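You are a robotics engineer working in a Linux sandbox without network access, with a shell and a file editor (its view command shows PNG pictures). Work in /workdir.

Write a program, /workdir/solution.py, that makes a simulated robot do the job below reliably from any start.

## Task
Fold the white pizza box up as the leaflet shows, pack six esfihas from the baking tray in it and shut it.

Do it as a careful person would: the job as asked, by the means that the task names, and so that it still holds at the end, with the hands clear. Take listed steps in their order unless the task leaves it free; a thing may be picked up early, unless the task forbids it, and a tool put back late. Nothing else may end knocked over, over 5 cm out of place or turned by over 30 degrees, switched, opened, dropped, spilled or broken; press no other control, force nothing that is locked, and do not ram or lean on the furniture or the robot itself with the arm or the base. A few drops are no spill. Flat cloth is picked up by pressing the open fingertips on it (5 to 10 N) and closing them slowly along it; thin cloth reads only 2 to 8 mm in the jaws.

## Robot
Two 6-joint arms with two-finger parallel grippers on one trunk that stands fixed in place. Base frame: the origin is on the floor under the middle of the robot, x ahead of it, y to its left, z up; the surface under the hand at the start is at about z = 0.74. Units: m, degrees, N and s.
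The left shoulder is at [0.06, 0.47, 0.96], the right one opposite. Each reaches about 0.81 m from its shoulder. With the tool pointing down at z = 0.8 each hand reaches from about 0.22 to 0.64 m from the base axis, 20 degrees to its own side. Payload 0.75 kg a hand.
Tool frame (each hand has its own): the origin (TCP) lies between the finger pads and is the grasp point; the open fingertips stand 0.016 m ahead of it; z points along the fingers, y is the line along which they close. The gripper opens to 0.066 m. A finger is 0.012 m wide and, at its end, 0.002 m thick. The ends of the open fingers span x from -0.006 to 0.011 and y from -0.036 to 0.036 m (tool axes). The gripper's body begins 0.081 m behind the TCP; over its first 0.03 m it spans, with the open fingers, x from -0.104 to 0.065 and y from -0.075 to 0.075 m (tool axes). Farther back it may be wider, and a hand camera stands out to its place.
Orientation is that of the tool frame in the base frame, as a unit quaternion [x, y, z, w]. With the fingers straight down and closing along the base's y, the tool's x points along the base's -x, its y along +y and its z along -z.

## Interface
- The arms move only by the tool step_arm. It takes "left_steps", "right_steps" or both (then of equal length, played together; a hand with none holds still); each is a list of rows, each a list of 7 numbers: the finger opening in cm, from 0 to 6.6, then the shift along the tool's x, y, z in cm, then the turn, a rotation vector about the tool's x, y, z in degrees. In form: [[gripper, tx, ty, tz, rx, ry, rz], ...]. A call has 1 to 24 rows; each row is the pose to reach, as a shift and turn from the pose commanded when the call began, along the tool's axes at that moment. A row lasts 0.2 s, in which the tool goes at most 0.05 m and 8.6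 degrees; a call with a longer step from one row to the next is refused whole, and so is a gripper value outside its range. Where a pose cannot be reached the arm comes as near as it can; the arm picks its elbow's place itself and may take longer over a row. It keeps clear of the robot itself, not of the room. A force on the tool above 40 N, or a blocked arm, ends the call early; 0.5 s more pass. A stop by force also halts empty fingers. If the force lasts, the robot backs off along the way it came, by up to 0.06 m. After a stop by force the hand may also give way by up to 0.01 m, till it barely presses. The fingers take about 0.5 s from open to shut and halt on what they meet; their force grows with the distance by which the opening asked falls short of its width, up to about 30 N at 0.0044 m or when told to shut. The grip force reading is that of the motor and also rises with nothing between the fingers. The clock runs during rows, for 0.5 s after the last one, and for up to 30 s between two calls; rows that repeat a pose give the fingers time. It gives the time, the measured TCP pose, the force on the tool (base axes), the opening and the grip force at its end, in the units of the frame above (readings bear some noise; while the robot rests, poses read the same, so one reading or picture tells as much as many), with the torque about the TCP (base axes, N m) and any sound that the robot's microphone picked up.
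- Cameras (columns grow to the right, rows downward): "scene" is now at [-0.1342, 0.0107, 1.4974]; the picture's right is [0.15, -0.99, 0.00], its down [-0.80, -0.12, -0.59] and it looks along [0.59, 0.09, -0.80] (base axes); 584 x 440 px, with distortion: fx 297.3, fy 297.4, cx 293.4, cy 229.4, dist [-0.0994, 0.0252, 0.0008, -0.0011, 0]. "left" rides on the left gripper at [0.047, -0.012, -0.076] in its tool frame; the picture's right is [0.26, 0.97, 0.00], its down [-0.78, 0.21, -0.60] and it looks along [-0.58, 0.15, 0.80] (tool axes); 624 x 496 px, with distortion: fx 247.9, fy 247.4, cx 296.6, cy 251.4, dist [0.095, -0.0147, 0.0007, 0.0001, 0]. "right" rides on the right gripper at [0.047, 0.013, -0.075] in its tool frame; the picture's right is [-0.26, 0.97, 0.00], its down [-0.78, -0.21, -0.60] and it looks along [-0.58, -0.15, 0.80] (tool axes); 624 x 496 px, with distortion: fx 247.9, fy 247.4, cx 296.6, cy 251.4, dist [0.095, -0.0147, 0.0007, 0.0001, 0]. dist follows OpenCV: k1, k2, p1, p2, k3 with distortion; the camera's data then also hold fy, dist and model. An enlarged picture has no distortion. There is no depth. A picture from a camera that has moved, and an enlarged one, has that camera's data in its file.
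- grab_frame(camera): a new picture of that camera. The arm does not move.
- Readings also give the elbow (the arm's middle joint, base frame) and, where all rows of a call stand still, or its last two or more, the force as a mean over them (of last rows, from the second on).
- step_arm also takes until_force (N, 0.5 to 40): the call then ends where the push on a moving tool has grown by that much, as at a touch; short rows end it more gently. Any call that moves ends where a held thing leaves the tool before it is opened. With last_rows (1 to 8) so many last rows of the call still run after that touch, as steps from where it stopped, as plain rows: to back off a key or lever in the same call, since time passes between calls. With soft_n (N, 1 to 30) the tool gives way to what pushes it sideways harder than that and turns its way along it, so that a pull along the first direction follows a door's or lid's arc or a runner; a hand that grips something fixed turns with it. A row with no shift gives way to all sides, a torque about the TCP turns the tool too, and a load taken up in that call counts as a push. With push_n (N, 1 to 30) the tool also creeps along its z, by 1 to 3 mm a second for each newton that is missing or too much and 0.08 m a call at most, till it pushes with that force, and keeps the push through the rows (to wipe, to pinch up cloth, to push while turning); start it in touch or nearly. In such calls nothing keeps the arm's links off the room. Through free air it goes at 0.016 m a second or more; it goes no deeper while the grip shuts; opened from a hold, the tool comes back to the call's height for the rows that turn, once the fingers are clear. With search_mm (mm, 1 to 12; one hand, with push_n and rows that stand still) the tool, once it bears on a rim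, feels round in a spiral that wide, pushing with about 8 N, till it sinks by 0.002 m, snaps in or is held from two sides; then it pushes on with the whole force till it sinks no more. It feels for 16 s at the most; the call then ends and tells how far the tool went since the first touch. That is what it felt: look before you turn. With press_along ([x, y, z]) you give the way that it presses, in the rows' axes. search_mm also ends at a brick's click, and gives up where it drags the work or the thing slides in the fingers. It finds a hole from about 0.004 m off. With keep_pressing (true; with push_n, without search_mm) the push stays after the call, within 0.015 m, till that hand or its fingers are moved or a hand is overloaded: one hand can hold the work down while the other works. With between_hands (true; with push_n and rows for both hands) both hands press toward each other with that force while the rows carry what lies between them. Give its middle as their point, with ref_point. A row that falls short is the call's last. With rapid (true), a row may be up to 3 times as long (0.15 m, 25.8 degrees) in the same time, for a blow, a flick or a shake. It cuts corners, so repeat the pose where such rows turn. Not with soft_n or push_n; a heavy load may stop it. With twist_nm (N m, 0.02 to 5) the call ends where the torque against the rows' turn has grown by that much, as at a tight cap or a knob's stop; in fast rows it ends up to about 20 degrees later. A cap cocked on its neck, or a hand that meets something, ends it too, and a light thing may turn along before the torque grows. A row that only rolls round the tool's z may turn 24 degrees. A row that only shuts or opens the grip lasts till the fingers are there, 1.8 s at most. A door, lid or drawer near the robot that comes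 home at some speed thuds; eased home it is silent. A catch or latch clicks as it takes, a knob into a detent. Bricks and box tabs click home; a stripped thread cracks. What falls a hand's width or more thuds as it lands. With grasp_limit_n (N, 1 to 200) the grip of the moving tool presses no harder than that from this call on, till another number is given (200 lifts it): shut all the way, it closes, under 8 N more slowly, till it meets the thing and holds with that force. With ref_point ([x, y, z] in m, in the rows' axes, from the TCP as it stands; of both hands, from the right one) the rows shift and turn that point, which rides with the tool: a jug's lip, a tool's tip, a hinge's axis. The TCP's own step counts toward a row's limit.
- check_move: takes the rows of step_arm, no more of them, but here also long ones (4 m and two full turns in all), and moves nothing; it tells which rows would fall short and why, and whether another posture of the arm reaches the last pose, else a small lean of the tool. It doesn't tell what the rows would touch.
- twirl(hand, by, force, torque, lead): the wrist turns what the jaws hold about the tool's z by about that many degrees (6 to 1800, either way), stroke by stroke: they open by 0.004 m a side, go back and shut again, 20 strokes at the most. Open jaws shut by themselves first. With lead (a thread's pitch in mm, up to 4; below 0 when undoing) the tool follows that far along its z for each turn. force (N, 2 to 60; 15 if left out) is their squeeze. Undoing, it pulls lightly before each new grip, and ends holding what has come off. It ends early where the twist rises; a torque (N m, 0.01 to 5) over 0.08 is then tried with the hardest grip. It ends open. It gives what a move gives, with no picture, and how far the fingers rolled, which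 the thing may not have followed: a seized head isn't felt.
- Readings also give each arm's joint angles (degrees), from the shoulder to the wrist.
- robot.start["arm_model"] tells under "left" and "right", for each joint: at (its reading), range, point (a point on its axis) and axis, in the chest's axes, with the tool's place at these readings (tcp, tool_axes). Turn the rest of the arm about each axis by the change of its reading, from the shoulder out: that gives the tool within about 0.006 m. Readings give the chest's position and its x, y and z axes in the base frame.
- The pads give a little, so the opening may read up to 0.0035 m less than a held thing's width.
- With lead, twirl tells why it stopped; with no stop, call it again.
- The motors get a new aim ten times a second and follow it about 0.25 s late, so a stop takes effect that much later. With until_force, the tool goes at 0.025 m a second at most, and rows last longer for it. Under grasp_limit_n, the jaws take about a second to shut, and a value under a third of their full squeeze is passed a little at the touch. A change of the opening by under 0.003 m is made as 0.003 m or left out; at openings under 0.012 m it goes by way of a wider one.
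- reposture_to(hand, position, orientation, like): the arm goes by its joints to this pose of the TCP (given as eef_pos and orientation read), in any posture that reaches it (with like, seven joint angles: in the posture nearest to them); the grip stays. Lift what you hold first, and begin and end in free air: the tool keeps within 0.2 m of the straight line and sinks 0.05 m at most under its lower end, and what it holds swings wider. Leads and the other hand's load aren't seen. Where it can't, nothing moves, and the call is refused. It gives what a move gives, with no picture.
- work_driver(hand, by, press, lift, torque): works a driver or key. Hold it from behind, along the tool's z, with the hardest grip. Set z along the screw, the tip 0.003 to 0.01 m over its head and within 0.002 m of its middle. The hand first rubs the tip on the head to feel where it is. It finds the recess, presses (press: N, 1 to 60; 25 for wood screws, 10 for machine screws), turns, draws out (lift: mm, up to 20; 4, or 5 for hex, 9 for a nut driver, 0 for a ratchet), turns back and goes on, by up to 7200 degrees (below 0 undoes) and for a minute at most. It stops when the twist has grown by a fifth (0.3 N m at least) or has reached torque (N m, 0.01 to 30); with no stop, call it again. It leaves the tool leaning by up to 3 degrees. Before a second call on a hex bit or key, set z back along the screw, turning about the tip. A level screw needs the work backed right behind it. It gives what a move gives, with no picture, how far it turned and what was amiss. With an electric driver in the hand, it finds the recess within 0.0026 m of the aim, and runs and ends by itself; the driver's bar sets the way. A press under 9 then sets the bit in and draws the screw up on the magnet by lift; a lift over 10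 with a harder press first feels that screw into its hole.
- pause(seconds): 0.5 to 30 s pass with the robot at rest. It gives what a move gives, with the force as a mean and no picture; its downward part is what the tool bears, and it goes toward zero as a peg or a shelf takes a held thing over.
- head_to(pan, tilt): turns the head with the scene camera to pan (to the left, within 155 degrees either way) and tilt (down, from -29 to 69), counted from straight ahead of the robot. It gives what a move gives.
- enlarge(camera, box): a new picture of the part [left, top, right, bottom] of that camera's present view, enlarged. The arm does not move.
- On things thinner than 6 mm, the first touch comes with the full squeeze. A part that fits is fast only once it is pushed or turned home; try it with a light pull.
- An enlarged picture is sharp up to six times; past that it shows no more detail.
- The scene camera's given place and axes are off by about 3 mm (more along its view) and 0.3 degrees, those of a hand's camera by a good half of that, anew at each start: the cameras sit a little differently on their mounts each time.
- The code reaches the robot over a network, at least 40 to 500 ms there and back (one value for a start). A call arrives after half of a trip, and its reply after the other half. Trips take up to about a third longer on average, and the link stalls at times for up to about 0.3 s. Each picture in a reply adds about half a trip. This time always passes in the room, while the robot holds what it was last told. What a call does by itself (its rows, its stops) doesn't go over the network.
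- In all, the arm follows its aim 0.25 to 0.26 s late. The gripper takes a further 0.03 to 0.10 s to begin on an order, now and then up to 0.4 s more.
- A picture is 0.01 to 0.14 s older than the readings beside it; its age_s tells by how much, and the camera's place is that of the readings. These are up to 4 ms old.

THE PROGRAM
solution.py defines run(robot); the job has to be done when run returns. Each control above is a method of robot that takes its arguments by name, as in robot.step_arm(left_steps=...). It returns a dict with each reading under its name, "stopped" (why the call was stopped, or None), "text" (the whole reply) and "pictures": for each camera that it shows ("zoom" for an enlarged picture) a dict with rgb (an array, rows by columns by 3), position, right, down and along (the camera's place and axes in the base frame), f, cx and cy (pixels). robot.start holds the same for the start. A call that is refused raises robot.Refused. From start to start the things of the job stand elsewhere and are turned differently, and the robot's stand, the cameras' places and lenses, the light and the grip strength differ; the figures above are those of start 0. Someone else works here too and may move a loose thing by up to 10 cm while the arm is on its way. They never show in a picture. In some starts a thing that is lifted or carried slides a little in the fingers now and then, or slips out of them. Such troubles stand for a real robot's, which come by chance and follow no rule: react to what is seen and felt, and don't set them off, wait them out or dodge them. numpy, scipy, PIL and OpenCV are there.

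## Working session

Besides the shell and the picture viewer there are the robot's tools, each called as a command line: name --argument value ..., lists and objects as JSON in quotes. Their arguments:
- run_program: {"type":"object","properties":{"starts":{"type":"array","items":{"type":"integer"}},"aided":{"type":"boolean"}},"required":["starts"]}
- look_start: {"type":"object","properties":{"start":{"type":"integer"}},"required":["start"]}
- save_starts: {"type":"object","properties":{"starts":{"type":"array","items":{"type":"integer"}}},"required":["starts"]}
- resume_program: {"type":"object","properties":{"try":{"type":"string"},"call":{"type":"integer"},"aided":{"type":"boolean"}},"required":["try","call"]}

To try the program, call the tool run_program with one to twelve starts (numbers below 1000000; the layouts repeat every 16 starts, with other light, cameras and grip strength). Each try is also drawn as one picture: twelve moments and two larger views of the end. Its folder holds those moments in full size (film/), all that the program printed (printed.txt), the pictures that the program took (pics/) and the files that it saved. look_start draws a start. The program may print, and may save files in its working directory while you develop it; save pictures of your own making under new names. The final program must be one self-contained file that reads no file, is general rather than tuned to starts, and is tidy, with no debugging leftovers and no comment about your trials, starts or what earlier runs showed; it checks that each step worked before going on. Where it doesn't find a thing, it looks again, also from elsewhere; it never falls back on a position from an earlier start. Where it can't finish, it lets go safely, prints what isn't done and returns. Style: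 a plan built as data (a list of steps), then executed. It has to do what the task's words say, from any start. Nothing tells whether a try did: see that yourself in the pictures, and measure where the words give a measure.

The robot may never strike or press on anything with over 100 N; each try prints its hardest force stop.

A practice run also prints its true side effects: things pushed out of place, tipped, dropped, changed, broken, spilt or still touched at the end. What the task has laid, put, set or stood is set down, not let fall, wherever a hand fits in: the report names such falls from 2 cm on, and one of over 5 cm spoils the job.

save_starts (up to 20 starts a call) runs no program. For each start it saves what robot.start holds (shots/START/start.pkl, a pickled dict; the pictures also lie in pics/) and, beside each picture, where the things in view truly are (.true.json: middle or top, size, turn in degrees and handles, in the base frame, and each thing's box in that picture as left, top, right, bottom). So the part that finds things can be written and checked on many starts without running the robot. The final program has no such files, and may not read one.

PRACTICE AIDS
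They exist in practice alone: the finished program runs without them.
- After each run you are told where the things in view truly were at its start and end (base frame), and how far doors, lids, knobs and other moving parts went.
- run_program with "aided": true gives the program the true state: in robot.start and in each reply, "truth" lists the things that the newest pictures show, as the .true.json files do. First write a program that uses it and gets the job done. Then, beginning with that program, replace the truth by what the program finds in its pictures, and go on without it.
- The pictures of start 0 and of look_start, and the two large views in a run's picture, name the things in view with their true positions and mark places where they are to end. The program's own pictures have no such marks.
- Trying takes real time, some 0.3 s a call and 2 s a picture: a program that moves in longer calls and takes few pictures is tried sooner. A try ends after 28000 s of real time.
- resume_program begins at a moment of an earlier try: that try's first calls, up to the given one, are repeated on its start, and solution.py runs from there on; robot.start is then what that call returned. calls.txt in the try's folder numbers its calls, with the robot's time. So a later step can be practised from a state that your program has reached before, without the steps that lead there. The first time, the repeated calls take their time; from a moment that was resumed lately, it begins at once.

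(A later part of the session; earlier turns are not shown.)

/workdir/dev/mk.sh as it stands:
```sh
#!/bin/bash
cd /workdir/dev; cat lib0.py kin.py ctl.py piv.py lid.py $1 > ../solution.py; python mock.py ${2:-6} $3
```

```bash
cd /workdir/src; cat d_arm.py f_cell.py
```

```text
# ---------------------------------------------------------------- the arms

SHOULDER = {'left': np.array([60.0, 470, 960]), 'right': np.array([60.0, -470, 960])}
SIGNS = {'left': np.array([-1.0, 1, 1, -1, 1, -1]), 'right': np.ones(6)}
UPPER_ARM, FOREARM, HAND = np.array([59.55, 0, 300]), 300.0, 199.7
LOWEST, HIGHEST = np.array([-175, -104, 22, -175, -105, -175]), np.array([175, 63, 165, 175, 120, 175])
STIFFNESS = np.array([43.0, 230, 220, 70, 35, 10])  # N m / rad
LIKELY_ERROR = np.array([2, 1.5, 1.5, 3, 3, 3, 8, 8, 4, 2, 2, 2, 0.3, 0.3, 0.3])
PARKED = np.array([-15.0, -40, 125, 0, 45, 0])
TIP, CAMERA, OPEN = np.array([3, 0, 13.5]), np.array([47.0, 0, -76]), 66.0
SIGHT = about(1, -14)[:, 2]  # from the camera, through the part of its picture that the fingers leave free
HULL = np.array([(x, side * y, z) for side in (1, -1) for x, y, z in (
    (0, 36, 13), (0, 75, -81), (0, 75, -111), (-104, 30, -90), (65, 22, -76), (28, 28, -200), (-28, 28, -200))]) - TIP
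# Wrist postures: bent down, bent up, or with the whole arm in one upright plane.
BENT, FLIPPED, PLANAR = 1, -1, 0


class Pose(namedtuple('Pose', 'point axes grip', defaults=[None])):
    """The point between the fingertips, the tool's axes and the opening."""

    def above(self, height):
        return self._replace(point=self.point + height * UP)


def forward(side, joints):
    """TCP and tool axes, and a point and the axis of each joint."""
    angles = np.moveaxis(joints * SIGNS[side], -1, 0)
    R, point, pivots, hinges = np.eye(3), SHOULDER[side], [], []
    links = {1: UPPER_ARM, 2: UP * FOREARM, 5: UP * HAND}
    for k, axis in enumerate((2, 1, 1, 2, 1, 2)):
        R = R @ about(axis, angles[k])
        pivots.append(point)
        hinges.append(R[..., axis] * SIGNS[side][k])
        point = point + R @ links.get(k, np.zeros(3))
    return point, R, np.stack(np.broadcast_arrays(*pivots), -2), np.stack(hinges, -2)


def bearing(v):
    return np.degrees(np.arctan2(v[..., 1], v[..., 0]))


def arccos(x):
    return np.degrees(np.arccos(np.clip(x, -1, 1)))


def inverse(side, tcp, axes, posture):
    """Joint angles for a tool pose; out of reach, those of the stretched arm."""
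    wrist = tcp - axes[..., 2] * HAND - SHOULDER[side]
    waist, reach, upper = bearing(wrist), np.linalg.norm(wrist, axis=-1), np.linalg.norm(UPPER_ARM)
    slope, crook = arccos(wrist[..., 2] / reach), arccos(UPPER_ARM[2] / upper)
    shoulder = slope - crook - arccos((upper ** 2 + reach ** 2 - FOREARM ** 2) / (2 * upper * reach))
    fore = slope + arccos((FOREARM ** 2 + reach ** 2 - upper ** 2) / (2 * FOREARM * reach))
    M = about(1, -fore) @ about(2, -waist) @ axes
    if posture == PLANAR:
        hand = 0 * waist, bearing(M[..., [2, 0], 2]), 0 * waist
    else:
        hand = (bearing(posture * M[..., 2]), posture * arccos(M[..., 2, 2]),
                bearing(posture * M[..., 2, :] * [-1, 1, 1]))
    return np.stack([waist, shoulder, fore - shoulder, *hand], -1) * SIGNS[side]


def sag_and_friction(side, joints):
    """How far each joint sags under the arm's weight, and how far it trails a move."""
    _, R, pivots, hinges = forward(side, joints)
    shoulder, elbow, wrist = pivots[[0, 2, 3]]
    load = np.zeros(6)
    for centre, mass, last in ((0.35 * shoulder + 0.65 * elbow, 0.8, 1), ((elbow + wrist) / 2, 0.95, 2),
                               (wrist + 90 * R[:, 2], 0.75, 5)):
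        load += mass * 9.81e-3 * (np.cross(centre - pivots, -UP) * hinges).sum(1) * (np.arange(6) <= last)
    return (load * [0, 0.155, 0.145, 0.5, 0.8, 0],
            [0.33, 0.1, 0.43, 0.12, 0.13, 0.3] + abs(load) * [0, 0.08, 0, 0, 0.07, 0])


def stack(poses):
    return np.array([p.point for p in poses]), np.array([p.axes for p in poses])


def hull_of(points, axes):
    return points[..., None, :] + HULL @ np.swapaxes(axes, -1, -2)


class Arm:
    """One arm, commanded in true poses: it allows for its measured errors, sag, friction and softness."""

    def __init__(self, cell, side):
        self.cell, self.side = cell, side
        self.error = np.zeros(15)  # joint offsets, shoulder shift, camera shift and turn
        self.measured, self.posture, self.drift = False, BENT, np.zeros(6)
        self.sent, self.grip, self.goal = self.joints(), self.width, self.pose()

    def read(self, name):
        return self.cell.reply[self.side + '_' + name]

    @property
    def width(self):
        return 1000 * self.read('gripper_width')

    def joints(self):
        """The joint readings, made finer by the pose reading."""
        rough = np.delete(self.read('joint angles'), 2)
        fine = inverse(self.side, 1000 * np.array(self.read('eef_pos')),
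                       Rotation.from_quat(self.read('orientation')).as_matrix(), BENT if rough[4] >= 0 else FLIPPED)
        return fine if abs(fine - rough).max() < 0.5 else rough

    def pose(self, joints=None):
        tcp, axes = forward(self.side, (self.joints() if joints is None else joints) + self.error[:6])[:2]
        return Pose(tcp + axes @ TIP + self.error[6:9], axes)

    def solve(self, points, axes, posture):
        points = points - self.error[6:9]
        if posture == PLANAR:
            axes = about(2, bearing(points - SHOULDER[self.side])) @ about(1, arccos(axes[..., 2, 2]))
        return inverse(self.side, points - axes @ TIP, axes, posture) - self.error[:6]

    def slanted(self, point, tilt, grip=None):
        """The planar pose with the fingers tilted away from the shoulder."""
        azimuth = bearing(point - self.error[6:9] - SHOULDER[self.side])
        return Pose(point, about(2, azimuth) @ about(1, 180 - tilt), grip)

    def margin(self, points, axes, posture):
        """The least room along a path: degrees to the joints' limits, millimetres to things around."""
        joints = np.unwrap(self.solve(points, axes, posture), period=360, axis=-2)
        room = np.minimum(joints - LOWEST, HIGHEST - joints).min(-1)
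        if posture != PLANAR:
            room = np.minimum(room, abs(joints[..., 4]) - 12)
        return np.minimum(room, self.clearance(points, axes)).min(-1)

    def clearance(self, points, axes):
        """The hand's room from the robot's own platform and shoulder, and from the things around."""
        hull = hull_of(points, axes)
        x, y, z = np.moveaxis(hull - self.error[6:9] - SHOULDER[self.side], -1, 0)
        robot = np.minimum(np.maximum(x - 128, z + 65), np.hypot(x, y) - 115)
        return np.minimum(robot, self.cell.room.for_hand(hull)).min(-1)

    def resync(self):
        """After a stop the command is the pose that the arm had then; it has sagged from there since."""
        self.sent = self.joints() - 0.8 * sag_and_friction(self.side, self.joints())[0]

    def send(self, aims, grips, **options):
        """Play joint aims and openings as rows."""
        rows, joints, grip = [], self.sent, self.grip
        for aim, opening in zip(aims, grips):
            (p0, R0), (p1, R1) = forward(self.side, joints)[:2], forward(self.side, aim)[:2]
            count = int(max(np.linalg.norm(p1 - p0) / 44, np.linalg.norm(turn_of(R0.T @ R1)) / 8)) + 1
            rows += [[joints + (aim - joints) * k / count, grip + (opening - grip) * k / count]
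                     for k in range(1, count + 1)]
            joints, grip = aim, opening
        # The gripper makes no change under 3 mm, so small ones are gathered.
        grip, last, way = self.grip, 0, 0
        for index, row in enumerate(rows):
            if abs(row[1] - grip) > 3.05:
                grip, last, way = row[1], index, np.sign(row[1] - grip)
            row[1] = grip
        if (grips[-1] - grip) * way > 0:
            for row in rows[last:]:
                row[1] = grips[-1]
        while rows:
            p0, R0 = forward(self.side, self.sent)[:2]
            played = []
            for joints, grip in rows[:24]:
                p, R = forward(self.side, joints)[:2]
                played.append(np.r_[np.clip(grip, 0, OPEN) / 10, (p - p0) @ R0 / 10, turn_of(R0.T @ R)].tolist())
            reply = self.cell.call('step_arm', **{self.side + '_steps': played}, **options)
            stop = reply['stopped'] or ('out of reach' if 'out of reach' in reply['text'] else '')
            count = int(re.search(r'row (\d+)', stop + ' row 24').group(1))
            self.sent, self.grip = rows[:count][-1]
            rows = rows[count:] or rows[-1:] * bool(stop)
            if stop:
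                self.resync()
                if 'left the tool' in stop:
                    return self.send(*zip(*rows), **options)
                self.goal = self.pose()
                raise Retry(stop)

    def path(self, poses, push=0.0, step=12, swing=5, **options):
        """Follow poses in straight lines, pushing down (or along a vector) with that many newtons."""
        force = -UP * push if np.isscalar(push) else push
        point, axes, grip = self.goal.point, self.goal.axes, self.grip
        targets, grips = [], [grip]
        for pose in poses:
            spin, opening = turn_of(axes.T @ pose.axes), grip if pose.grip is None else pose.grip
            count = int(max(np.linalg.norm(pose.point - point) / step, np.linalg.norm(spin) / swing, 1e-3) + 0.999)
            for t in np.arange(1, count + 1) / count:
                targets.append(self.solve(point + (pose.point - point) * t, axes @ turn(spin * t), self.posture))
                grips.append(grip + (opening - grip) * t)
            point, axes, grip = pose.point, pose.axes, opening
        before, aims = self.joints(), []
        if abs(np.diff([before] + targets, axis=0)).max() > 60 or min(q[2] for q in targets) < 14:
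            raise Retry('out of reach')
        for target in targets:
            sag, friction = sag_and_friction(self.side, target)
            tcp, R, pivots, hinges = forward(self.side, target)
            give = np.degrees(np.cross(tcp + R @ TIP - pivots, force) * hinges).sum(1) / 1000 / STIFFNESS
            self.drift = np.clip(self.drift + 2 * np.clip((target - before) / 0.08, -1, 1), -1, 1)
            if not aims:
                aims.append(before - sag + 0.8 * friction * self.drift + give)
            aims.append(target - sag + friction * self.drift + give)
            before = target
        self.goal = Pose(point, axes)
        self.send(aims, grips, **options)

    def move(self, point, push=0.0, **options):
        self.path([Pose(point, self.goal.axes)], push, **options)

    def press_on(self, poses, push, **options):
        """Follow poses with a firm push, eased where the force comes near a stop; returns the push that is left."""
        for first in range(0, len(poses), 3):
            push -= np.clip(np.linalg.norm(self.read('force')) - 25, 0, push / 2)
            self.path(poses[first:first + 3], push, **options)
        return push

    def fingers(self, opening, **options):
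        self.send([self.sent], [opening], **options)

    def settle(self):
        """Take up what is left between the hand and its goal."""
        for _ in range(3):
            if np.linalg.norm(self.pose().point - self.goal.point) < 1:
                return
            target = self.solve(self.goal.point, self.goal.axes, self.posture)
            miss, (sag, friction) = target - self.joints(), sag_and_friction(self.side, target)
            way = np.sign(miss) * (abs(miss) > 0.05)
            aim = np.where(way * self.drift > 0.9, self.sent + miss, target - sag + friction * way)
            self.drift = np.where(way == 0, self.drift, way)
            self.send([np.where(way == 0, self.sent, aim)], [self.grip])

    def touch(self, pose, push):
        """Come down on a surface; returns how much higher it lies than the pose."""
        self.path([pose.above(8)])
        self.settle()
        self.move(pose.point - 4 * UP, push, step=4)
        higher = self.pose().point[2] - pose.point[2] - 1
        self.goal = Pose(pose.point + higher * UP, pose.axes)
        return higher

    def raised(self, joints, height):
        """These joints with the shoulder swung back until the hand is above that height."""
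        tries = joints - np.outer(np.arange(0, 60, 1.5), [0, 1, 0, 0, 0, 0])
        lowest = hull_of(*self.pose(tries)[:2])[..., 2].min(-1)
        return tries[np.minimum(lowest, TABLE + height).argmax()]

    def swing_to(self, joints, grip=None):
        """Go by the joints through free air, as near as the arm can come."""
        self.goal, self.drift = self.pose(joints), np.zeros(6)
        if abs(joints - self.joints()).max() > 1.5 or grip is not None and abs(grip - self.grip) > 3:
            try:
                self.send([joints - sag_and_friction(self.side, joints)[0]], [self.grip if grip is None else grip],
                          grasp_limit_n=200)
            except Retry as stop:
                if str(stop) != 'out of reach':
                    raise

    def reposture(self, start, end, depth=0):
        aim = end - sag_and_friction(self.side, end)[0]
        tcp, axes = forward(self.side, aim)[:2]
        try:
            reply = self.cell.call('reposture_to', hand=self.side, position=(tcp / 1000).tolist(),
                                   orientation=Rotation.from_matrix(axes).as_quat().tolist(),
                                   like=np.insert(aim, 2, 0).tolist())
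        except Retry:
            if depth > 2:
                raise
            self.reposture(start, (start + end) / 2, depth + 1)
            return self.reposture((start + end) / 2, end, depth + 1)
        self.sent = aim
        if reply['stopped']:
            self.resync()
            raise Retry(reply['stopped'])

    def travel(self, target, grip=None):
        """Open the fingers, rise clear of everything, cross over and come down on these joint angles."""
        if self.grip < OPEN - 4:
            self.fingers(OPEN)
        ceiling = self.cell.ceiling()
        for height in ceiling + np.array([40, 110, 190, 270]):
            start, end = self.raised(self.joints(), height), self.raised(target, height)
            points, axes = self.pose(np.linspace(start, end, 16))[:2]
            if hull_of(points, axes)[..., 2].min() > TABLE + ceiling + 15 and self.clearance(points, axes).min() > 0:
                break
        self.swing_to(start)
        self.reposture(start, end)
        self.swing_to(target, grip)

    def go(self, pose, posture):
        self.posture = posture
        self.travel(self.solve(pose.point, pose.axes, posture), pose.grip)

    def park(self):
        if abs(self.joints() - PARKED).max() > 5:
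            self.travel(PARKED, OPEN)

    def let_go(self):
        """Open the fingers till nothing presses on them, and draw them out."""
        self.goal = self.pose()
        if self.goal.point[2] < TABLE + 80:
            for opening in steps(min(self.width, OPEN - 1), OPEN, 16):
                self.fingers(opening)
                if self.read('gripper_force') < 1:
                    break
            self.move(self.goal.point + 10 * UP - 45 * self.goal.axes[:, 2], grasp_limit_n=200)

    def view(self):
        view = View(self.cell.robot.grab_frame(camera=self.side)['pictures'][self.side])
        view.joints = self.joints()
        view.eye, view.axes = self.camera(view, self.error)
        return view

    def camera(self, view, error):
        """Where the camera was for this picture, if the arm has these errors."""
        (p0, R0), (p1, R1) = (forward(self.side, view.joints + k * error[:6])[:2] for k in (0, 1))
        return (p1 + error[6:9] + R1 @ ((view.stated[0] - p0) @ R0 + error[9:12]),
                R1 @ turn(error[12:]) @ R0.T @ view.stated[1])

    def viewpoints(self, target, distance, tilts):
        """Poses and postures that have the target in sight."""
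        lowest = TABLE + self.cell.ceiling()
        for azimuth, tilt, posture in product(range(0, 360, 30), tilts, (BENT, FLIPPED)):
            axes = about(2, azimuth) @ about(1, 180 - tilt)
            point = target + axes @ (TIP - CAMERA - distance * SIGHT)
            if (point[2] > lowest and self.clearance(point, axes) > 20
                    and self.margin(point[None], axes[None], posture) > 3):
                yield Pose(point, axes, OPEN), posture

    def fit(self, views, touched=None):
        """Fit the arm's errors to aligned pictures and to its joints on touching the card; returns the worst miss."""
        def misses(error):
            cameras = [self.camera(view, error) for view in views]
            return np.array([view.firmness @ np.r_[eye - view.eye, turn_of(axes @ view.axes.T)]
                             for view, (eye, axes) in zip(views, cameras)])

        def residuals(error):
            self.error = error
            height = 0 if touched is None else self.pose(touched).point[2] - TABLE - CARD - 1
            return np.r_[misses(error).ravel(), error / LIKELY_ERROR, height / 0.5]

        self.error = least_squares(residuals, self.error, x_scale=LIKELY_ERROR, ftol=1e-4).x
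        return np.linalg.norm(misses(self.error), axis=1).max()


# ---------------------------------------------------------------- looking and making room

PLACES = np.array(list(product(range(250, 521, 10), range(-40, 641, 20), range(-50, 51, 5))), float)


class Cell:
    """The robot's arms, and what is known of the room and the box."""

    def __init__(self, robot):
        self.robot, self.reply, self.clicks, self.locked = robot, robot.start, 0, False
        self.room, self.box = Room(), None
        self.packed, self.outside, self.vacated = [], [], []  # esfihas in the box and elsewhere, spots on the tray
        self.focus, self.outcomes = None, []  # the crease being worked, and the angles that this may leave
        self.left, self.right = Arm(self, 'left'), Arm(self, 'right')

    def call(self, control, **arguments):
        try:
            self.reply = getattr(self.robot, control)(**arguments)
        except self.robot.Refused as refusal:
            raise Retry(str(refusal))
        self.clicks += len(re.findall(r'\bclick\b', self.reply['text']))
        return self.reply

    def ceiling(self):
        """The height above which a hand is clear of the box."""
        boxes = [self.box.bent(outcome) for outcome in self.outcomes + [{}]] if self.box else []
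        return max([90] + [box.rim()[:, 2].max() - TABLE + 15 for box in boxes])

    def overview(self):
        """A picture of the whole table, with both arms out of the way."""
        self.right.park()
        self.left.park()
        self.call('head_to', pan=15, tilt=50)
        return View(self.robot.grab_frame(camera='scene')['pictures']['scene'])

    def esfihas_outside(self, view):
        return [e for e in find_esfihas(view, (450, -120), 330) if abs(self.box.to_box(e)[:2]).max() > 110]

    def survey(self):
        """Find the box, the tray and the free part of the table from above."""
        view = self.overview()
        guesses = [Box((400, 220, 0), self.box and self.box.bent(outcome).angles) for outcome in self.outcomes + [{}]]
        found = [refine([view], search_place(view, box, 260, 45, 12), FIXED, (5, 3, 2, 2)) for box in guesses]
        box = max(found, key=lambda box: agreement([view], box))
        expect(agreement([view], box) > 0.35, 'the box is not seen')
        self.box = box
        esfihas = self.esfihas_outside(view)
        if len(esfihas) > 3:
            self.room.survey(view, box, esfihas)

    def measure(self, arm, count):
        """Measure an arm's errors from pictures of the box, taken in postures as unlike as can be."""
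        choices = [choice for spot in product((-90, 90), (-120, 120, 320), [0])
                   for choice in arm.viewpoints(self.box.to_world(spot), 230, (-25, 0, 20, 40))]
        expect(len(choices) >= count, 'the hand cannot get a view of the box')
        joints = np.array([arm.solve(pose.point, pose.axes, posture) for pose, posture in choices])
        joints *= [3, 3, 2, 0.6, 1, 0.6]
        nearest, views = -np.linalg.norm(joints - np.median(joints, 0), axis=1), []
        arm.error[:] = 0
        for index in range(count + 3):
            pick = nearest.argmax()
            distance = np.linalg.norm(joints - joints[pick], axis=1)
            nearest = np.minimum(nearest, distance) if index else distance
            arm.go(*choices[pick])
            view = arm.view()
            if align_camera(view, self.box):
                views.append(view)
                expect(arm.fit(views) < 8, 'the box has moved')
            if len(views) == count:
                return views
        raise Retry('the box is not seen')

    def start(self):
        """Find the box, and measure the left arm by pictures of it and a touch on it."""
        self.survey()
        arm, views = self.left, self.measure(self.left, 8)
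        spots = [Pose(self.box.to_world((u, v, CARD)), about(2, azimuth) @ about(1, 180), 40)
                 for u, v, azimuth in product((0, -60, 60), (0, 60), (0, -45))]
        spot = max(spots, key=lambda pose: min(12, arm.margin(*stack([pose]), BENT)))
        arm.go(spot.above(40), BENT)
        arm.touch(spot, 2)
        arm.fit(views, touched=arm.joints())
        arm.path([spot.above(40)])
        arm.measured = True

    def peer(self, arm, target, sight, distance):
        """A picture from the viewpoint that looks at the target most nearly along this line of sight."""
        def cost(choice):
            pose, posture = choice
            line = unit(target - pose.point - pose.axes @ (CAMERA - TIP))
            travel = abs(arm.solve(pose.point, pose.axes, posture) - arm.joints()).max()
            return travel / 10 + arccos(line @ sight) + arccos(line @ pose.axes @ SIGHT) / 2

        inward = unit((SHOULDER[arm.side] - target) * [1, 1, 0])
        choices = [choice for inset in (0, 60, 120)
                   for choice in arm.viewpoints(target + inset * inward, distance, (-25, -5, 15, 35))]
        expect(choices, 'the hand cannot get a view')
        arm.go(*min(choices, key=cost))
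        return arm.view()

    def look(self):
        """Match the box anew, from two sides if a crease has been worked."""
        spot, out = (self.focus.spot * [1, 1, 0], self.focus.out) if self.focus else (0 * UP, np.array([0.0, -1, 0]))
        self.right.park()
        for attempt in range(3):
            views = [self.peer(self.left, self.box.to_world(spot + 10 * UP), -cs(slant) @ [UP, self.box.axes @ out],
                               self.ceiling() + 140 + 40 * attempt)
                     for slant in ((25, -35) if self.outcomes or attempt else (0,))]
            box = locate(views, self.box, self.outcomes)
            if box:
                self.box, self.focus, self.outcomes = box, None, []
                return
            if attempt:
                self.survey()
        raise Retry('the box is not seen')

    def take_stock(self):
        """Match the box anew, and see from above which esfihas lie in it and which do not."""
        self.look()
        view = self.overview()
        self.outside = self.esfihas_outside(view)
        corners = view.project(self.box.to_world(list(product((-140, 140), (-140, 240), (0, 45)))))
        part = np.clip([corners.min(0), corners.max(0)], 0, view.light.shape[::-1]).astype(int)
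        close = View(self.robot.enlarge(camera='scene', box=part.ravel().tolist())['pictures']['zoom'])
        box = refine([close], self.box, FIXED, (12, 8, 5, 3))
        expect(agreement([close], box) > 0.35, 'the box is not seen')
        seen = [box.to_box(e)[:2] for e in find_esfihas(close, box.origin, 140)]
        self.packed = [e for e in seen if abs(e).max() < 100]

    def confirm(self, arm, least=0.42):
        """Whether a picture from where this hand is shows the box in its place; a clear one makes the place finer."""
        view, place = arm.view(), self.box.place
        stayed = refine([view], self.box, GIVE / 2, (10, 6, 3, 2), leeway=(2, 2, 0.5))
        moved = refine([view], search_place(view, self.box, 110, 20, 10), FIXED, (10, 6, 3, 2))
        gain = np.subtract(edge_score(view, moved, reach=2), edge_score(view, stayed, reach=2)) @ (1, -0.3)
        if gain > 10 and abs(moved.place - place).max() > 6:
            return False
        if agreement([view], stayed) > 0.5:
            self.box = Box(stayed.place, self.box.angles)
        return agreement([view], stayed) > least

    def approach(self, crease, hover, posture, outcomes):
        """Bring the left hand over its work, and make sure from there that the box is still in place."""
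        self.left.go(hover(), posture)
        if not self.confirm(self.left):
            before, self.focus = self.box.place, crease
            self.look()
            expect(abs(self.box.place - before).max() < 3, 'the box has moved')
            self.left.go(hover(), posture)
        self.focus, self.outcomes = crease if outcomes else None, outcomes

    def margins(self, arm, poses, posture, places):
        """The room that the arm would have for these poses with the box at each of these places."""
        points, axes = stack(poses)
        spin = about(2, places[:, 2] - self.box.place[2])
        points = (points - self.box.origin) @ np.swapaxes(spin, 1, 2) + TABLE * UP
        return arm.margin(points + np.c_[places[:, :2], 0 * places[:, 0]][:, None], spin[:, None] @ axes, posture)

    def room_for(self, paths, places):
        """The left arm's room at each of these places for the best of these paths, in its better posture."""
        return np.max([self.margins(self.left, path, p, places) for path in paths for p in (BENT, FLIPPED)], 0)

    def here(self):
        return self.box.place[None]

    def free_places(self):
        return PLACES[self.room.for_box(self.box, PLACES) > 0]

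    def require(self, room_at):
        """Raise Misplaced if a move has too little room here, by this function of places, and the box can be moved."""
        here = room_at(self.here())[0]
        if here < 1:
            places = self.free_places()
            there = room_at(places)
            shift = there.max() > here + 4 and plan_move(self, places, there)
            if shift:
                raise Misplaced(*shift)
            expect(here > -10, 'the box cannot be moved')

    def choose(self, options, poses):
        """The option and posture that leave the left arm most room for its poses."""
        pairs = list(product(options, (BENT, FLIPPED)))
        rooms = [self.margins(self.left, poses(option), posture, self.here())[0] for option, posture in pairs]
        return pairs[np.argmax(np.minimum(rooms, 12) - 0.2 * np.arange(len(pairs)))]

    def begin(self, options, poses, outcomes, movable=True, rises=False):
        """Choose among creases for a move with these poses, and bring the hand to the first pose."""
        if movable:
            self.require(lambda places: np.minimum(self.room_for(map(poses, options), places),
                                                   self.room.for_box(self.box, places, rises) + 25 * (not rises)))
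        crease, posture = self.choose(options, poses)
        self.approach(crease, lambda: poses(crease)[0], posture, outcomes)
        return crease
```

```bash
cd /workdir/src; cat p_plan.py z_debug.py h_move.py; cat mk.sh; cat /tmp/ed.py
```

```text
# ---------------------------------------------------------------- the plan

Step = namedtuple('Step', 'done move arguments', defaults=[()])
Stage = namedtuple('Stage', 'title steps look', defaults=[Cell.look])
ALLOWANCE = 18  # for one step; its own move costs 3, and moving the box for it 1


def bent(goal):
    """A test for one of these creases having reached its angle."""
    return lambda cell: any(cell.box[name] >= angle for name, angle in goal.items())


def side_steps(which):
    side = which + ' side'
    return [Step(bent({side: 14}), lever_side, [side]),
            Step(bent({side: 32}), pry_side, [side]),
            Step(bent({side: 60}), bite_side, [side]),
            Step(bent({side: 78}), draw_over, [side, (0, 45, -45), 45, 162])]


def ear_steps(which):
    front, back = which + ' front ear', which + ' back ear'
    return [Step(bent({front: 70}), roll_ear, [front, 148, 36, 18, 85]),
            Step(bent({back: 81}), roll_ear, [back, 162, 40, 22, 95])]


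def wing_steps(which):
    wing = which + ' wing'
    return [Step(bent({wing: 45}), bend_tab, [wing, (260, 225, 295), 126, 75]),
            Step(bent({wing: 86}), draw_over, [wing, (260, 225, 295), 38, 173])]


PLAN = [
    Stage('find the box', [Step(lambda cell: cell.left.measured, Cell.start)]),
    Stage('fold the sides up', side_steps('far') + side_steps('near')),
    Stage('fold the four ears in', ear_steps('near') + ear_steps('far')),
    Stage('fold the front wall up and roll it over the ears', [
        Step(bent({'front wall': 9, STRIP: 34}), rock, ['front wall', 44]),
        Step(bent({STRIP: 34}), raise_strip),
        Step(bent({'front wall': 42, STRIP: 85}), raise_wall),
        Step(bent({STRIP: 66}), crease_top),
        Step(bent({'front wall': 82}), fold_strip),
        Step(lambda cell: cell.locked, press_strip)]),
    Stage('raise the back wall and the lid', [Step(bent({'back wall': 7}), rock, ['back wall', 46])]),
    Stage('fold the wings and the flap in', wing_steps('far') + wing_steps('near')
          + [Step(bent({'flap': 50}), bend_tab, ['flap', [0], 116, 75])]),
    Stage('pack six esfihas', [Step(lambda cell: cell.right.measured, measure_right)]
          + [Step(holds(count), pack_esfiha) for count in range(1, 7)], Cell.take_stock),
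    Stage('shut the lid', [Step(bent({LONG: 174}), shut_lid)]),
]


def attempt(cell, step):
    """Make a step's move, or move the box for it; returns what that cost of the step's allowance."""
    try:
        step.move(cell, *step.arguments)
        return 3
    except Misplaced as need:
        move_box(cell, *need.args)
        return 1


def let_go(cell):
    for arm in (cell.right, cell.left):
        with suppress(Retry):
            arm.let_go()


def work(cell, stage):
    """Go on with the first step of a stage that is not done, and look after each move; True once all are done."""
    spent, index, moved = [0] * len(stage.steps), 0, False
    while spent[index] < ALLOWANCE + 6:
        try:
            if moved and cell.left.measured:
                stage.look(cell)
            pending = [k for k, step in enumerate(stage.steps) if not step.done(cell)]
            if not pending or spent[pending[0]] >= ALLOWANCE:
                return not pending
            index, moved = pending[0], True
            spent[index] += attempt(cell, stage.steps[index])
        except Exception as reason:
            print('again:', reason)
            spent[index] += 2
            let_go(cell)
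    return False


def run(robot):
    cell, remaining = Cell(robot), list(PLAN)
    while remaining and work(cell, remaining[0]):
        del remaining[0]
    let_go(cell)
    for arm in (cell.right, cell.left):
        with suppress(Retry):
            arm.park()
    print('not done: ' + '; '.join(stage.title for stage in remaining) if remaining else 'the box is packed and shut')


# ================= debug harness (not part of the final program)
import pickle, time, os, glob, traceback, sys, builtins
np.set_printoptions(suppress=True, precision=1, linewidth=200)
CFG = dict(stop=None, cheat=True, only_survey=False)
exec(open('/workdir/src/cfg.py').read())
LOG = open('log.txt', 'w', buffering=1)
def log(*a): builtins.print(*a, file=LOG)
print = log
AB = {n: ''.join(w[0] for w in n.split()) for n in NAMES}; AB.update({'far wing': 'fW', 'near wing': 'nW'})
def fmt(v, n=0): return ' '.join('%.*f' % (n, x) for x in v)
TRUE = {'angles': {}, 'place': None, 'tilt': 0, 'fresh': set(), 'es': []}
OFF = np.zeros(3)
def read_truth(reply):
    TRUE['fresh'] = set(); es = []
    for t in reply.get('truth') or []:
        n = t['name'].replace('white pizza box', '').strip().replace('left', 'near').replace('right', 'far').replace('lid wing', 'wing').replace('lid flap', 'flap')
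        if n == '': TRUE['place'] = np.array([t['centre'][0] * 1000, t['centre'][1] * 1000, t['yaw']]) + OFF; TRUE['tilt'] = t.get('tilt', 0); TRUE['fresh'].add('base')
        elif n in NAMES and 'now' in t: TRUE['angles'][n] = t['now']; TRUE['fresh'].add(n)
        elif n == 'esfiha': es.append(np.array(t['centre']) * 1000 + OFF * [1, 1, 0])
    if es: TRUE['es'] = es
class Spy:
    def __init__(s, robot): s.r = robot; s.start = robot.start; s.Refused = robot.Refused; s.n = 0; s.cell = None; s.last = {}; s.pics = 0; s.reply = robot.start; read_truth(robot.start)
    def __getattr__(s, name):
        def f(**k):
            r = getattr(s.r, name)(**k); s.n += 1; read_truth(r); c = s.cell
            if name in ('grab_frame', 'enlarge'): s.pics += 1; s.pic = r['pictures'][k['camera'] if name == 'grab_frame' else 'zoom']; return r
            s.reply = r
            ch = ' '.join('%s=%.0f' % (AB[n], a) for n, a in TRUE['angles'].items() if abs(a - s.last.get(n, 0)) > 1.2)
            s.last.update({n: a for n, a in TRUE['angles'].items() if abs(a - s.last.get(n, 0)) > 1.2})
            if name == 'step_arm' and c and c.box:
                h = 'left' if 'left_steps' in k else 'right'; arm = getattr(c, h); c.reply = r; p = arm.pose().point
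                b = Box(TRUE['place']) if TRUE['place'] is not None else c.box
                who = [x.name for x in traceback.extract_stack()[:-1] if x.name not in ('send', 'call', 'path', 'move', 'press_on')][-1]
                ex = [l for l in r['text'].split('\n') if not l.startswith(('clock', 'left_', 'right_', 'chest', 'head', 'stops so far', 'left joints allow', 'right joints allow'))]
                if who != 'swing_to' or ex or ch: log('   %d %s %s @ %s e %s F %s g %.1f %.0fN %s box %s %s %s' % (s.n, who, h[0], fmt(b.to_box(p)), fmt((p - arm.goal.point) @ b.axes), fmt(r[h + '_force']), arm.width, r[h + '_gripper_force'], ch, fmt(b.place), TRUE['tilt'] or '', str(ex)[:130] if ex else ''))
            elif r.get('stopped') or ch: log('   %d %s %s %s' % (s.n, name, r.get('stopped') or '', ch))
            return r
        return f
def true_box(box):
    b = box.bent(TRUE['angles']) if TRUE['angles'] else box.copy()
    if TRUE['place'] is not None and 'base' in TRUE['fresh']: b.place = np.where(abs(b.place - TRUE['place']) > [4, 4, 1.5], TRUE['place'], b.place)
    return b
SEEN = []
def compare(cell, tag, prior, outcomes):
    expected = {n for o in outcomes for n in o}
    spy, b = cell.robot, cell.box
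    bad = {n: (b[n], TRUE['angles'][n]) for n in TRUE['fresh'] if n != 'base' and abs(b[n] - TRUE['angles'][n]) > (2 if n in ('lid', 'back wall') else 3.5)}
    d = b.place - TRUE['place'] if 'base' in TRUE['fresh'] else np.zeros(3)
    log(' %s %d pic %d t %.0f place %s d %s' % (tag, spy.n, spy.pics, spy.reply['clock'], fmt(b.place), fmt(d, 1)), ' '.join('%s=%.0f' % (AB[n], b[n]) for n in NAMES if n in expected), 'BAD ' + ' '.join('%s %.0f/%.0f' % (AB[n], *v) for n, v in bad.items()) if bad else '')
    SEEN.append(dict(tag=tag, n=spy.n, pic=spy.pics, joints=cell.left.joints(), error=cell.left.error.copy(), prior=(prior.place, prior.angles), outcomes=outcomes, est=(b.place.copy(), b.angles.copy()), true=(TRUE['place'], dict(TRUE['angles']), set(TRUE['fresh']))))
    if CFG['cheat']:
        for n, v in bad.items():
            if abs(v[0] - v[1]) > 6: b[n] = v[1]
def wrap(cls, name):
    old = getattr(cls, name)
    def deco(f): setattr(cls, name, lambda *a, **k: f(old, *a, **k))
    return deco
@wrap(Cell, 'look')
def _(old, cell):
    prior, outcomes = cell.box.copy(), cell.outcomes
    old(cell); compare(cell, 'LOOK', prior, outcomes); save(cell)
@wrap(Cell, 'take_stock')
def _(old, cell):
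    old(cell); pickle.dump((cell.robot.pic, cell.box.place, cell.box.angles), open('zoom%d.pkl' % cell.robot.n, 'wb')); save(cell)
    log(' STOCK', cell.robot.n, np.round(cell.packed).astype(int).tolist(), len(cell.outside), 'true', [np.round(cell.box.to_box(e)).astype(int).tolist() for e in TRUE['es'] if outside_by(cell.box, e) < 20])
def save(cell):
    if TRUE['place'] is not None:
        st = dict(off=OFF, place=cell.box.place, angles=cell.box.angles, el=cell.left.error, er=cell.right.error, stage=STATE.get('stage', 0), room_file=STATE['room'], extra={k: v for k, v in cell.__dict__.items() if k in ('packed', 'outside', 'vacated', 'clicks', 'locked')}, mr=cell.right.measured, title=PLAN[STATE.get('stage', 0)].title)
        pickle.dump(st, open('/workdir/state2/%.2f_%.4f.pkl' % (cell.robot.reply['clock'], cell.robot.reply['left_eef_pos'][0]), 'wb'))
@wrap(Cell, 'approach')
def _(old, cell, crease, hover, posture, outcomes):
    prior = cell.box.copy(); old(cell, crease, hover, posture, outcomes); compare(cell, 'hover %s %s %+d %+d' % (AB[crease.name], fmt(crease.spot[:2]), crease.sign, posture), prior, [])
@wrap(Cell, 'confirm')
def _(old, cell, arm, *a):
    prior = cell.box.copy(); ok = old(cell, arm, *a)
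    if not ok or arm.side == 'right' or cell.right.measured: compare(cell, 'confirm %s %s' % (arm.side, ok), prior, [])
    return ok
@wrap(Cell, 'overview')
def _(old, cell):
    v = old(cell); pickle.dump(cell.robot.pic, open('overview%d.pkl' % cell.robot.n, 'wb')); return v
@wrap(Cell, 'measure')
def _(old, cell, arm, count):
    vs = old(cell, arm, count); log('MEASURED', arm.side, arm.error, 'box', cell.box.place, TRUE['place'])
    if arm.side == 'left' and TRUE['place'] is not None: OFF[:] += cell.box.place - TRUE['place']; TRUE['place'] = cell.box.place.copy()
    STATE['room'] = '/workdir/state2/room_%d.bin' % (abs(hash(cell.box.place.tobytes())) % 10 ** 9); pickle.dump(cell.room.__dict__, open(STATE['room'], 'wb'))
    return vs
PLAN = [st._replace(look=getattr(Cell, st.look.__name__)) for st in PLAN]
STATE = {}; T0 = time.time()
VIEWS = []
@wrap(Arm, 'view')
def _(old, arm):
    v = old(arm); b = arm.cell.box
    VIEWS.append(dict(pic=arm.cell.robot.pics, n=arm.cell.robot.n, side=arm.side, joints=v.joints, error=arm.error.copy(), place=b.place.copy(), angles=b.angles.copy(), true=(TRUE['place'], dict(TRUE['angles']), set(TRUE['fresh']), list(TRUE['es'])))); return v
_attempt, _work, _move_box, _Cell = attempt, work, move_box, Cell
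def attempt(cell, step):
    log('STEP', step.move.__name__, *step.arguments[:1], 'call', cell.robot.n, 'real %.0f' % (time.time() - T0))
    if CFG['stop'] and CFG['stop'] in step.move.__name__ + ' ' + str(step.arguments[:1]): raise SystemExit
    return _attempt(cell, step)
def move_box(cell, *a): log(' MOVE'); return _move_box(cell, *a)
_pick_up = pick_up
def pick_up(arm, source, tilt): log(' PICK', arm.side, fmt(arm.cell.box.to_box(source)), tilt); return _pick_up(arm, source, tilt)
def work(cell, stage): STATE['stage'] = PLAN.index(stage); return _work(cell, stage)
def resume(spy):
    r = spy.start; f = min(glob.glob('/workdir/state2/*.pkl'), key=lambda f: abs(np.array(f[16:-4].split('_'), float) - [r['clock'], r['left_eef_pos'][0]]) @ [1, 100])
    st = pickle.load(open(f, 'rb')); OFF[:] = st['off']; read_truth(r); cell = spy.cell = _Cell(spy); cell.room.__dict__ = pickle.load(open(st['room_file'], 'rb')); STATE['room'] = st['room_file']
    cell.left.error, cell.right.error, cell.left.measured, cell.right.measured = st['el'], st['er'], True, st.get('mr', False); cell.box = true_box(Box(st['place'], st['angles'])); cell.__dict__.update(st['extra'])
    for arm in (cell.left, cell.right): arm.goal = arm.pose()
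    log('RESUMED', f, r['clock'], cell.box.place, cell.box.angles)
    if 'resume' in CFG: return CFG['resume'](cell)
    for stage in PLAN[st['stage'] + ('title' not in st):]:
        if not work(cell, stage): log('GAVE UP', stage.title); break
_run = run
def run(robot):
    global Cell
    spy, t0, end = Spy(robot), time.time(), 'done'
    def Cell(r): spy.cell = _Cell(r); return spy.cell
    try:
        if robot.start['clock'] > 0: resume(spy)
        elif CFG['only_survey']: Cell(spy).survey()
        else: _run(spy)
    except SystemExit: end = 'stopped'
    except Exception as e: log(traceback.format_exc()); end = repr(e)[:150]
    pickle.dump(SEEN, open('seen.pkl', 'wb')); pickle.dump(VIEWS, open('views.pkl', 'wb')); b = spy.cell.box
    builtins.print(end, 'calls', spy.n, 'real %.0f' % (time.time() - t0), ' '.join('%s=%.0f' % (AB[n], a) for n, a in (TRUE['angles'].items() or zip(NAMES, b.angles)) if abs(a) > 3))
    if not CFG.get('keep_view'): robot.head_to(pan=150, tilt=-25); robot.grab_frame(camera='scene')
# ---------------------------------------------------------------- moving the box

EARS = [name for name in NAMES if name.endswith('ear')]
EFFORT = np.array([1, 1, 3]) / 100  # of a change of place


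def grip_on(crease):
    """The poses that take the box by this flap; the last one pinches it."""
    angle = crease.cell.box[crease.name]
    if angle >= 60:
        return [crease.astride(angle, 70, 32), crease.astride(angle, 17, 32), crease.astride(angle, 17)]
    way, depth = crease.fork(crease.edge(), -42, 26)
    return way + [crease.astride(48, length_of(crease.name) - depth - 4)]


def handles(cell):
    """The flaps by which the box may be moved, with the poses for that and what using each costs."""
    box = cell.box
    for side in ('far side', 'near side'):
        for crease in creases(cell, side, (0, 60, -60)) * bool(box[side] > RAISED):
            yield crease, grip_on(crease), [], 0 if box[side] >= 60 else 3
    for ear in EARS:
        for crease in ear_creases(cell, ear) * bool(box[PANELS[ear].parent] < 8):
            if box[ear] > RAISED:
                yield crease, grip_on(crease), [], 2
            else:
                yield (crease, [crease.at(64, 8, -42, 28, OUTSIDE), crease.astride(48, 24)],
                       [crease.at(60, 0, -7, OPEN, OUTSIDE), crease.at(-14, 3, 34, 58, INSIDE)], 4)


def plan_move(cell, places, room):
    """The handle, posture and place that give most room for the next move, or get nearest to such a place."""
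    arm, start = cell.left, cell.box.place
    good = places[room >= min(5, room.max() - 1)]
    short, short_now = (cKDTree(good * EFFORT).query(p * EFFORT)[0] for p in (places, start))
    depth = cKDTree(places[room < 1] * EFFORT).query(places * EFFORT)[0] if (room < 1).any() else 0
    worth = (0.5 * np.clip(room, 0, 12) + 8 * np.minimum(depth, 0.3) - 10 * short
             - abs(places - start) @ EFFORT - 0.03 * abs(places[:, 2]))
    now = min(0, cell.room.for_box(cell.box, cell.here())[0]) - 5
    ways = [start + share * (places - start) for share in (0.25, 0.5, 0.75, 1)]
    clear = np.all([cell.room.for_box(cell.box, way) > now for way in ways[:3]], 0)
    clear &= (abs(places - start) @ EFFORT > 0.12) & (short < short_now - 0.05)
    best = (-np.inf, None)
    for (crease, poses, prying, cost), posture in product(handles(cell), (BENT, FLIPPED)):
        reach = 2 + min(cell.room_for([prying or poses], cell.here())[0],
                        cell.margins(arm, poses, posture, cell.here())[0])
        if reach > -8:
            carried = np.min([cell.margins(arm, poses[-2:], posture, way) for way in ways]
                             + [cell.margins(arm, poses, posture, places) + 2], 0)
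            scores = np.where(clear & (carried > -5), worth - cost + 2 * np.minimum(carried, min(0, reach)), -np.inf)
            best = max(best, (scores.max(), (crease, posture, places[scores.argmax()])), key=lambda pair: pair[0])
    return best[1]


def move_box(cell, crease, posture, place):
    """Drag the box to a place by a side or an ear; an ear that still lies flat is only raised."""
    if cell.box[crease.name] <= RAISED:
        return lift_ear(cell, crease.name, movable=False)
    cell.approach(crease, lambda: grip_on(crease)[0], posture, [])
    arm, way, start, carried = cell.left, grip_on(crease), cell.box, []
    arm.path(way[1:2])
    arm.path(way[2:], step=6)
    arm.fingers(0)
    for share in np.linspace(0, 1, 8):
        cell.box = Box(start.place + share * (place - start.place), start.angles)
        carried.append(grip_on(crease)[-1])
    arm.path([pose.above(3) for pose in carried] + carried[-1:], step=20)
    arm.path(grip_on(crease)[-2::-1], step=15)


#!/bin/bash
# mk.sh [extra files]: builds solution.py from the parts, plus extras (debug)
cd /workdir/src; cat [a-r]_*.py "$@" > ../solution.py; python -c "compile(open('../solution.py').read(),'s','exec')"
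def sub(f,a,b):
    s=open(f).read(); assert s.count(a)==1,(f,a,s.count(a)); open(f,'w').write(s.replace(a,b))
def between(f,a,b,new):
    s=open(f).read(); i=s.index(a); j=s.index(b,i) if b else len(s); open(f,'w').write(s[:i]+new+s[j:])
```

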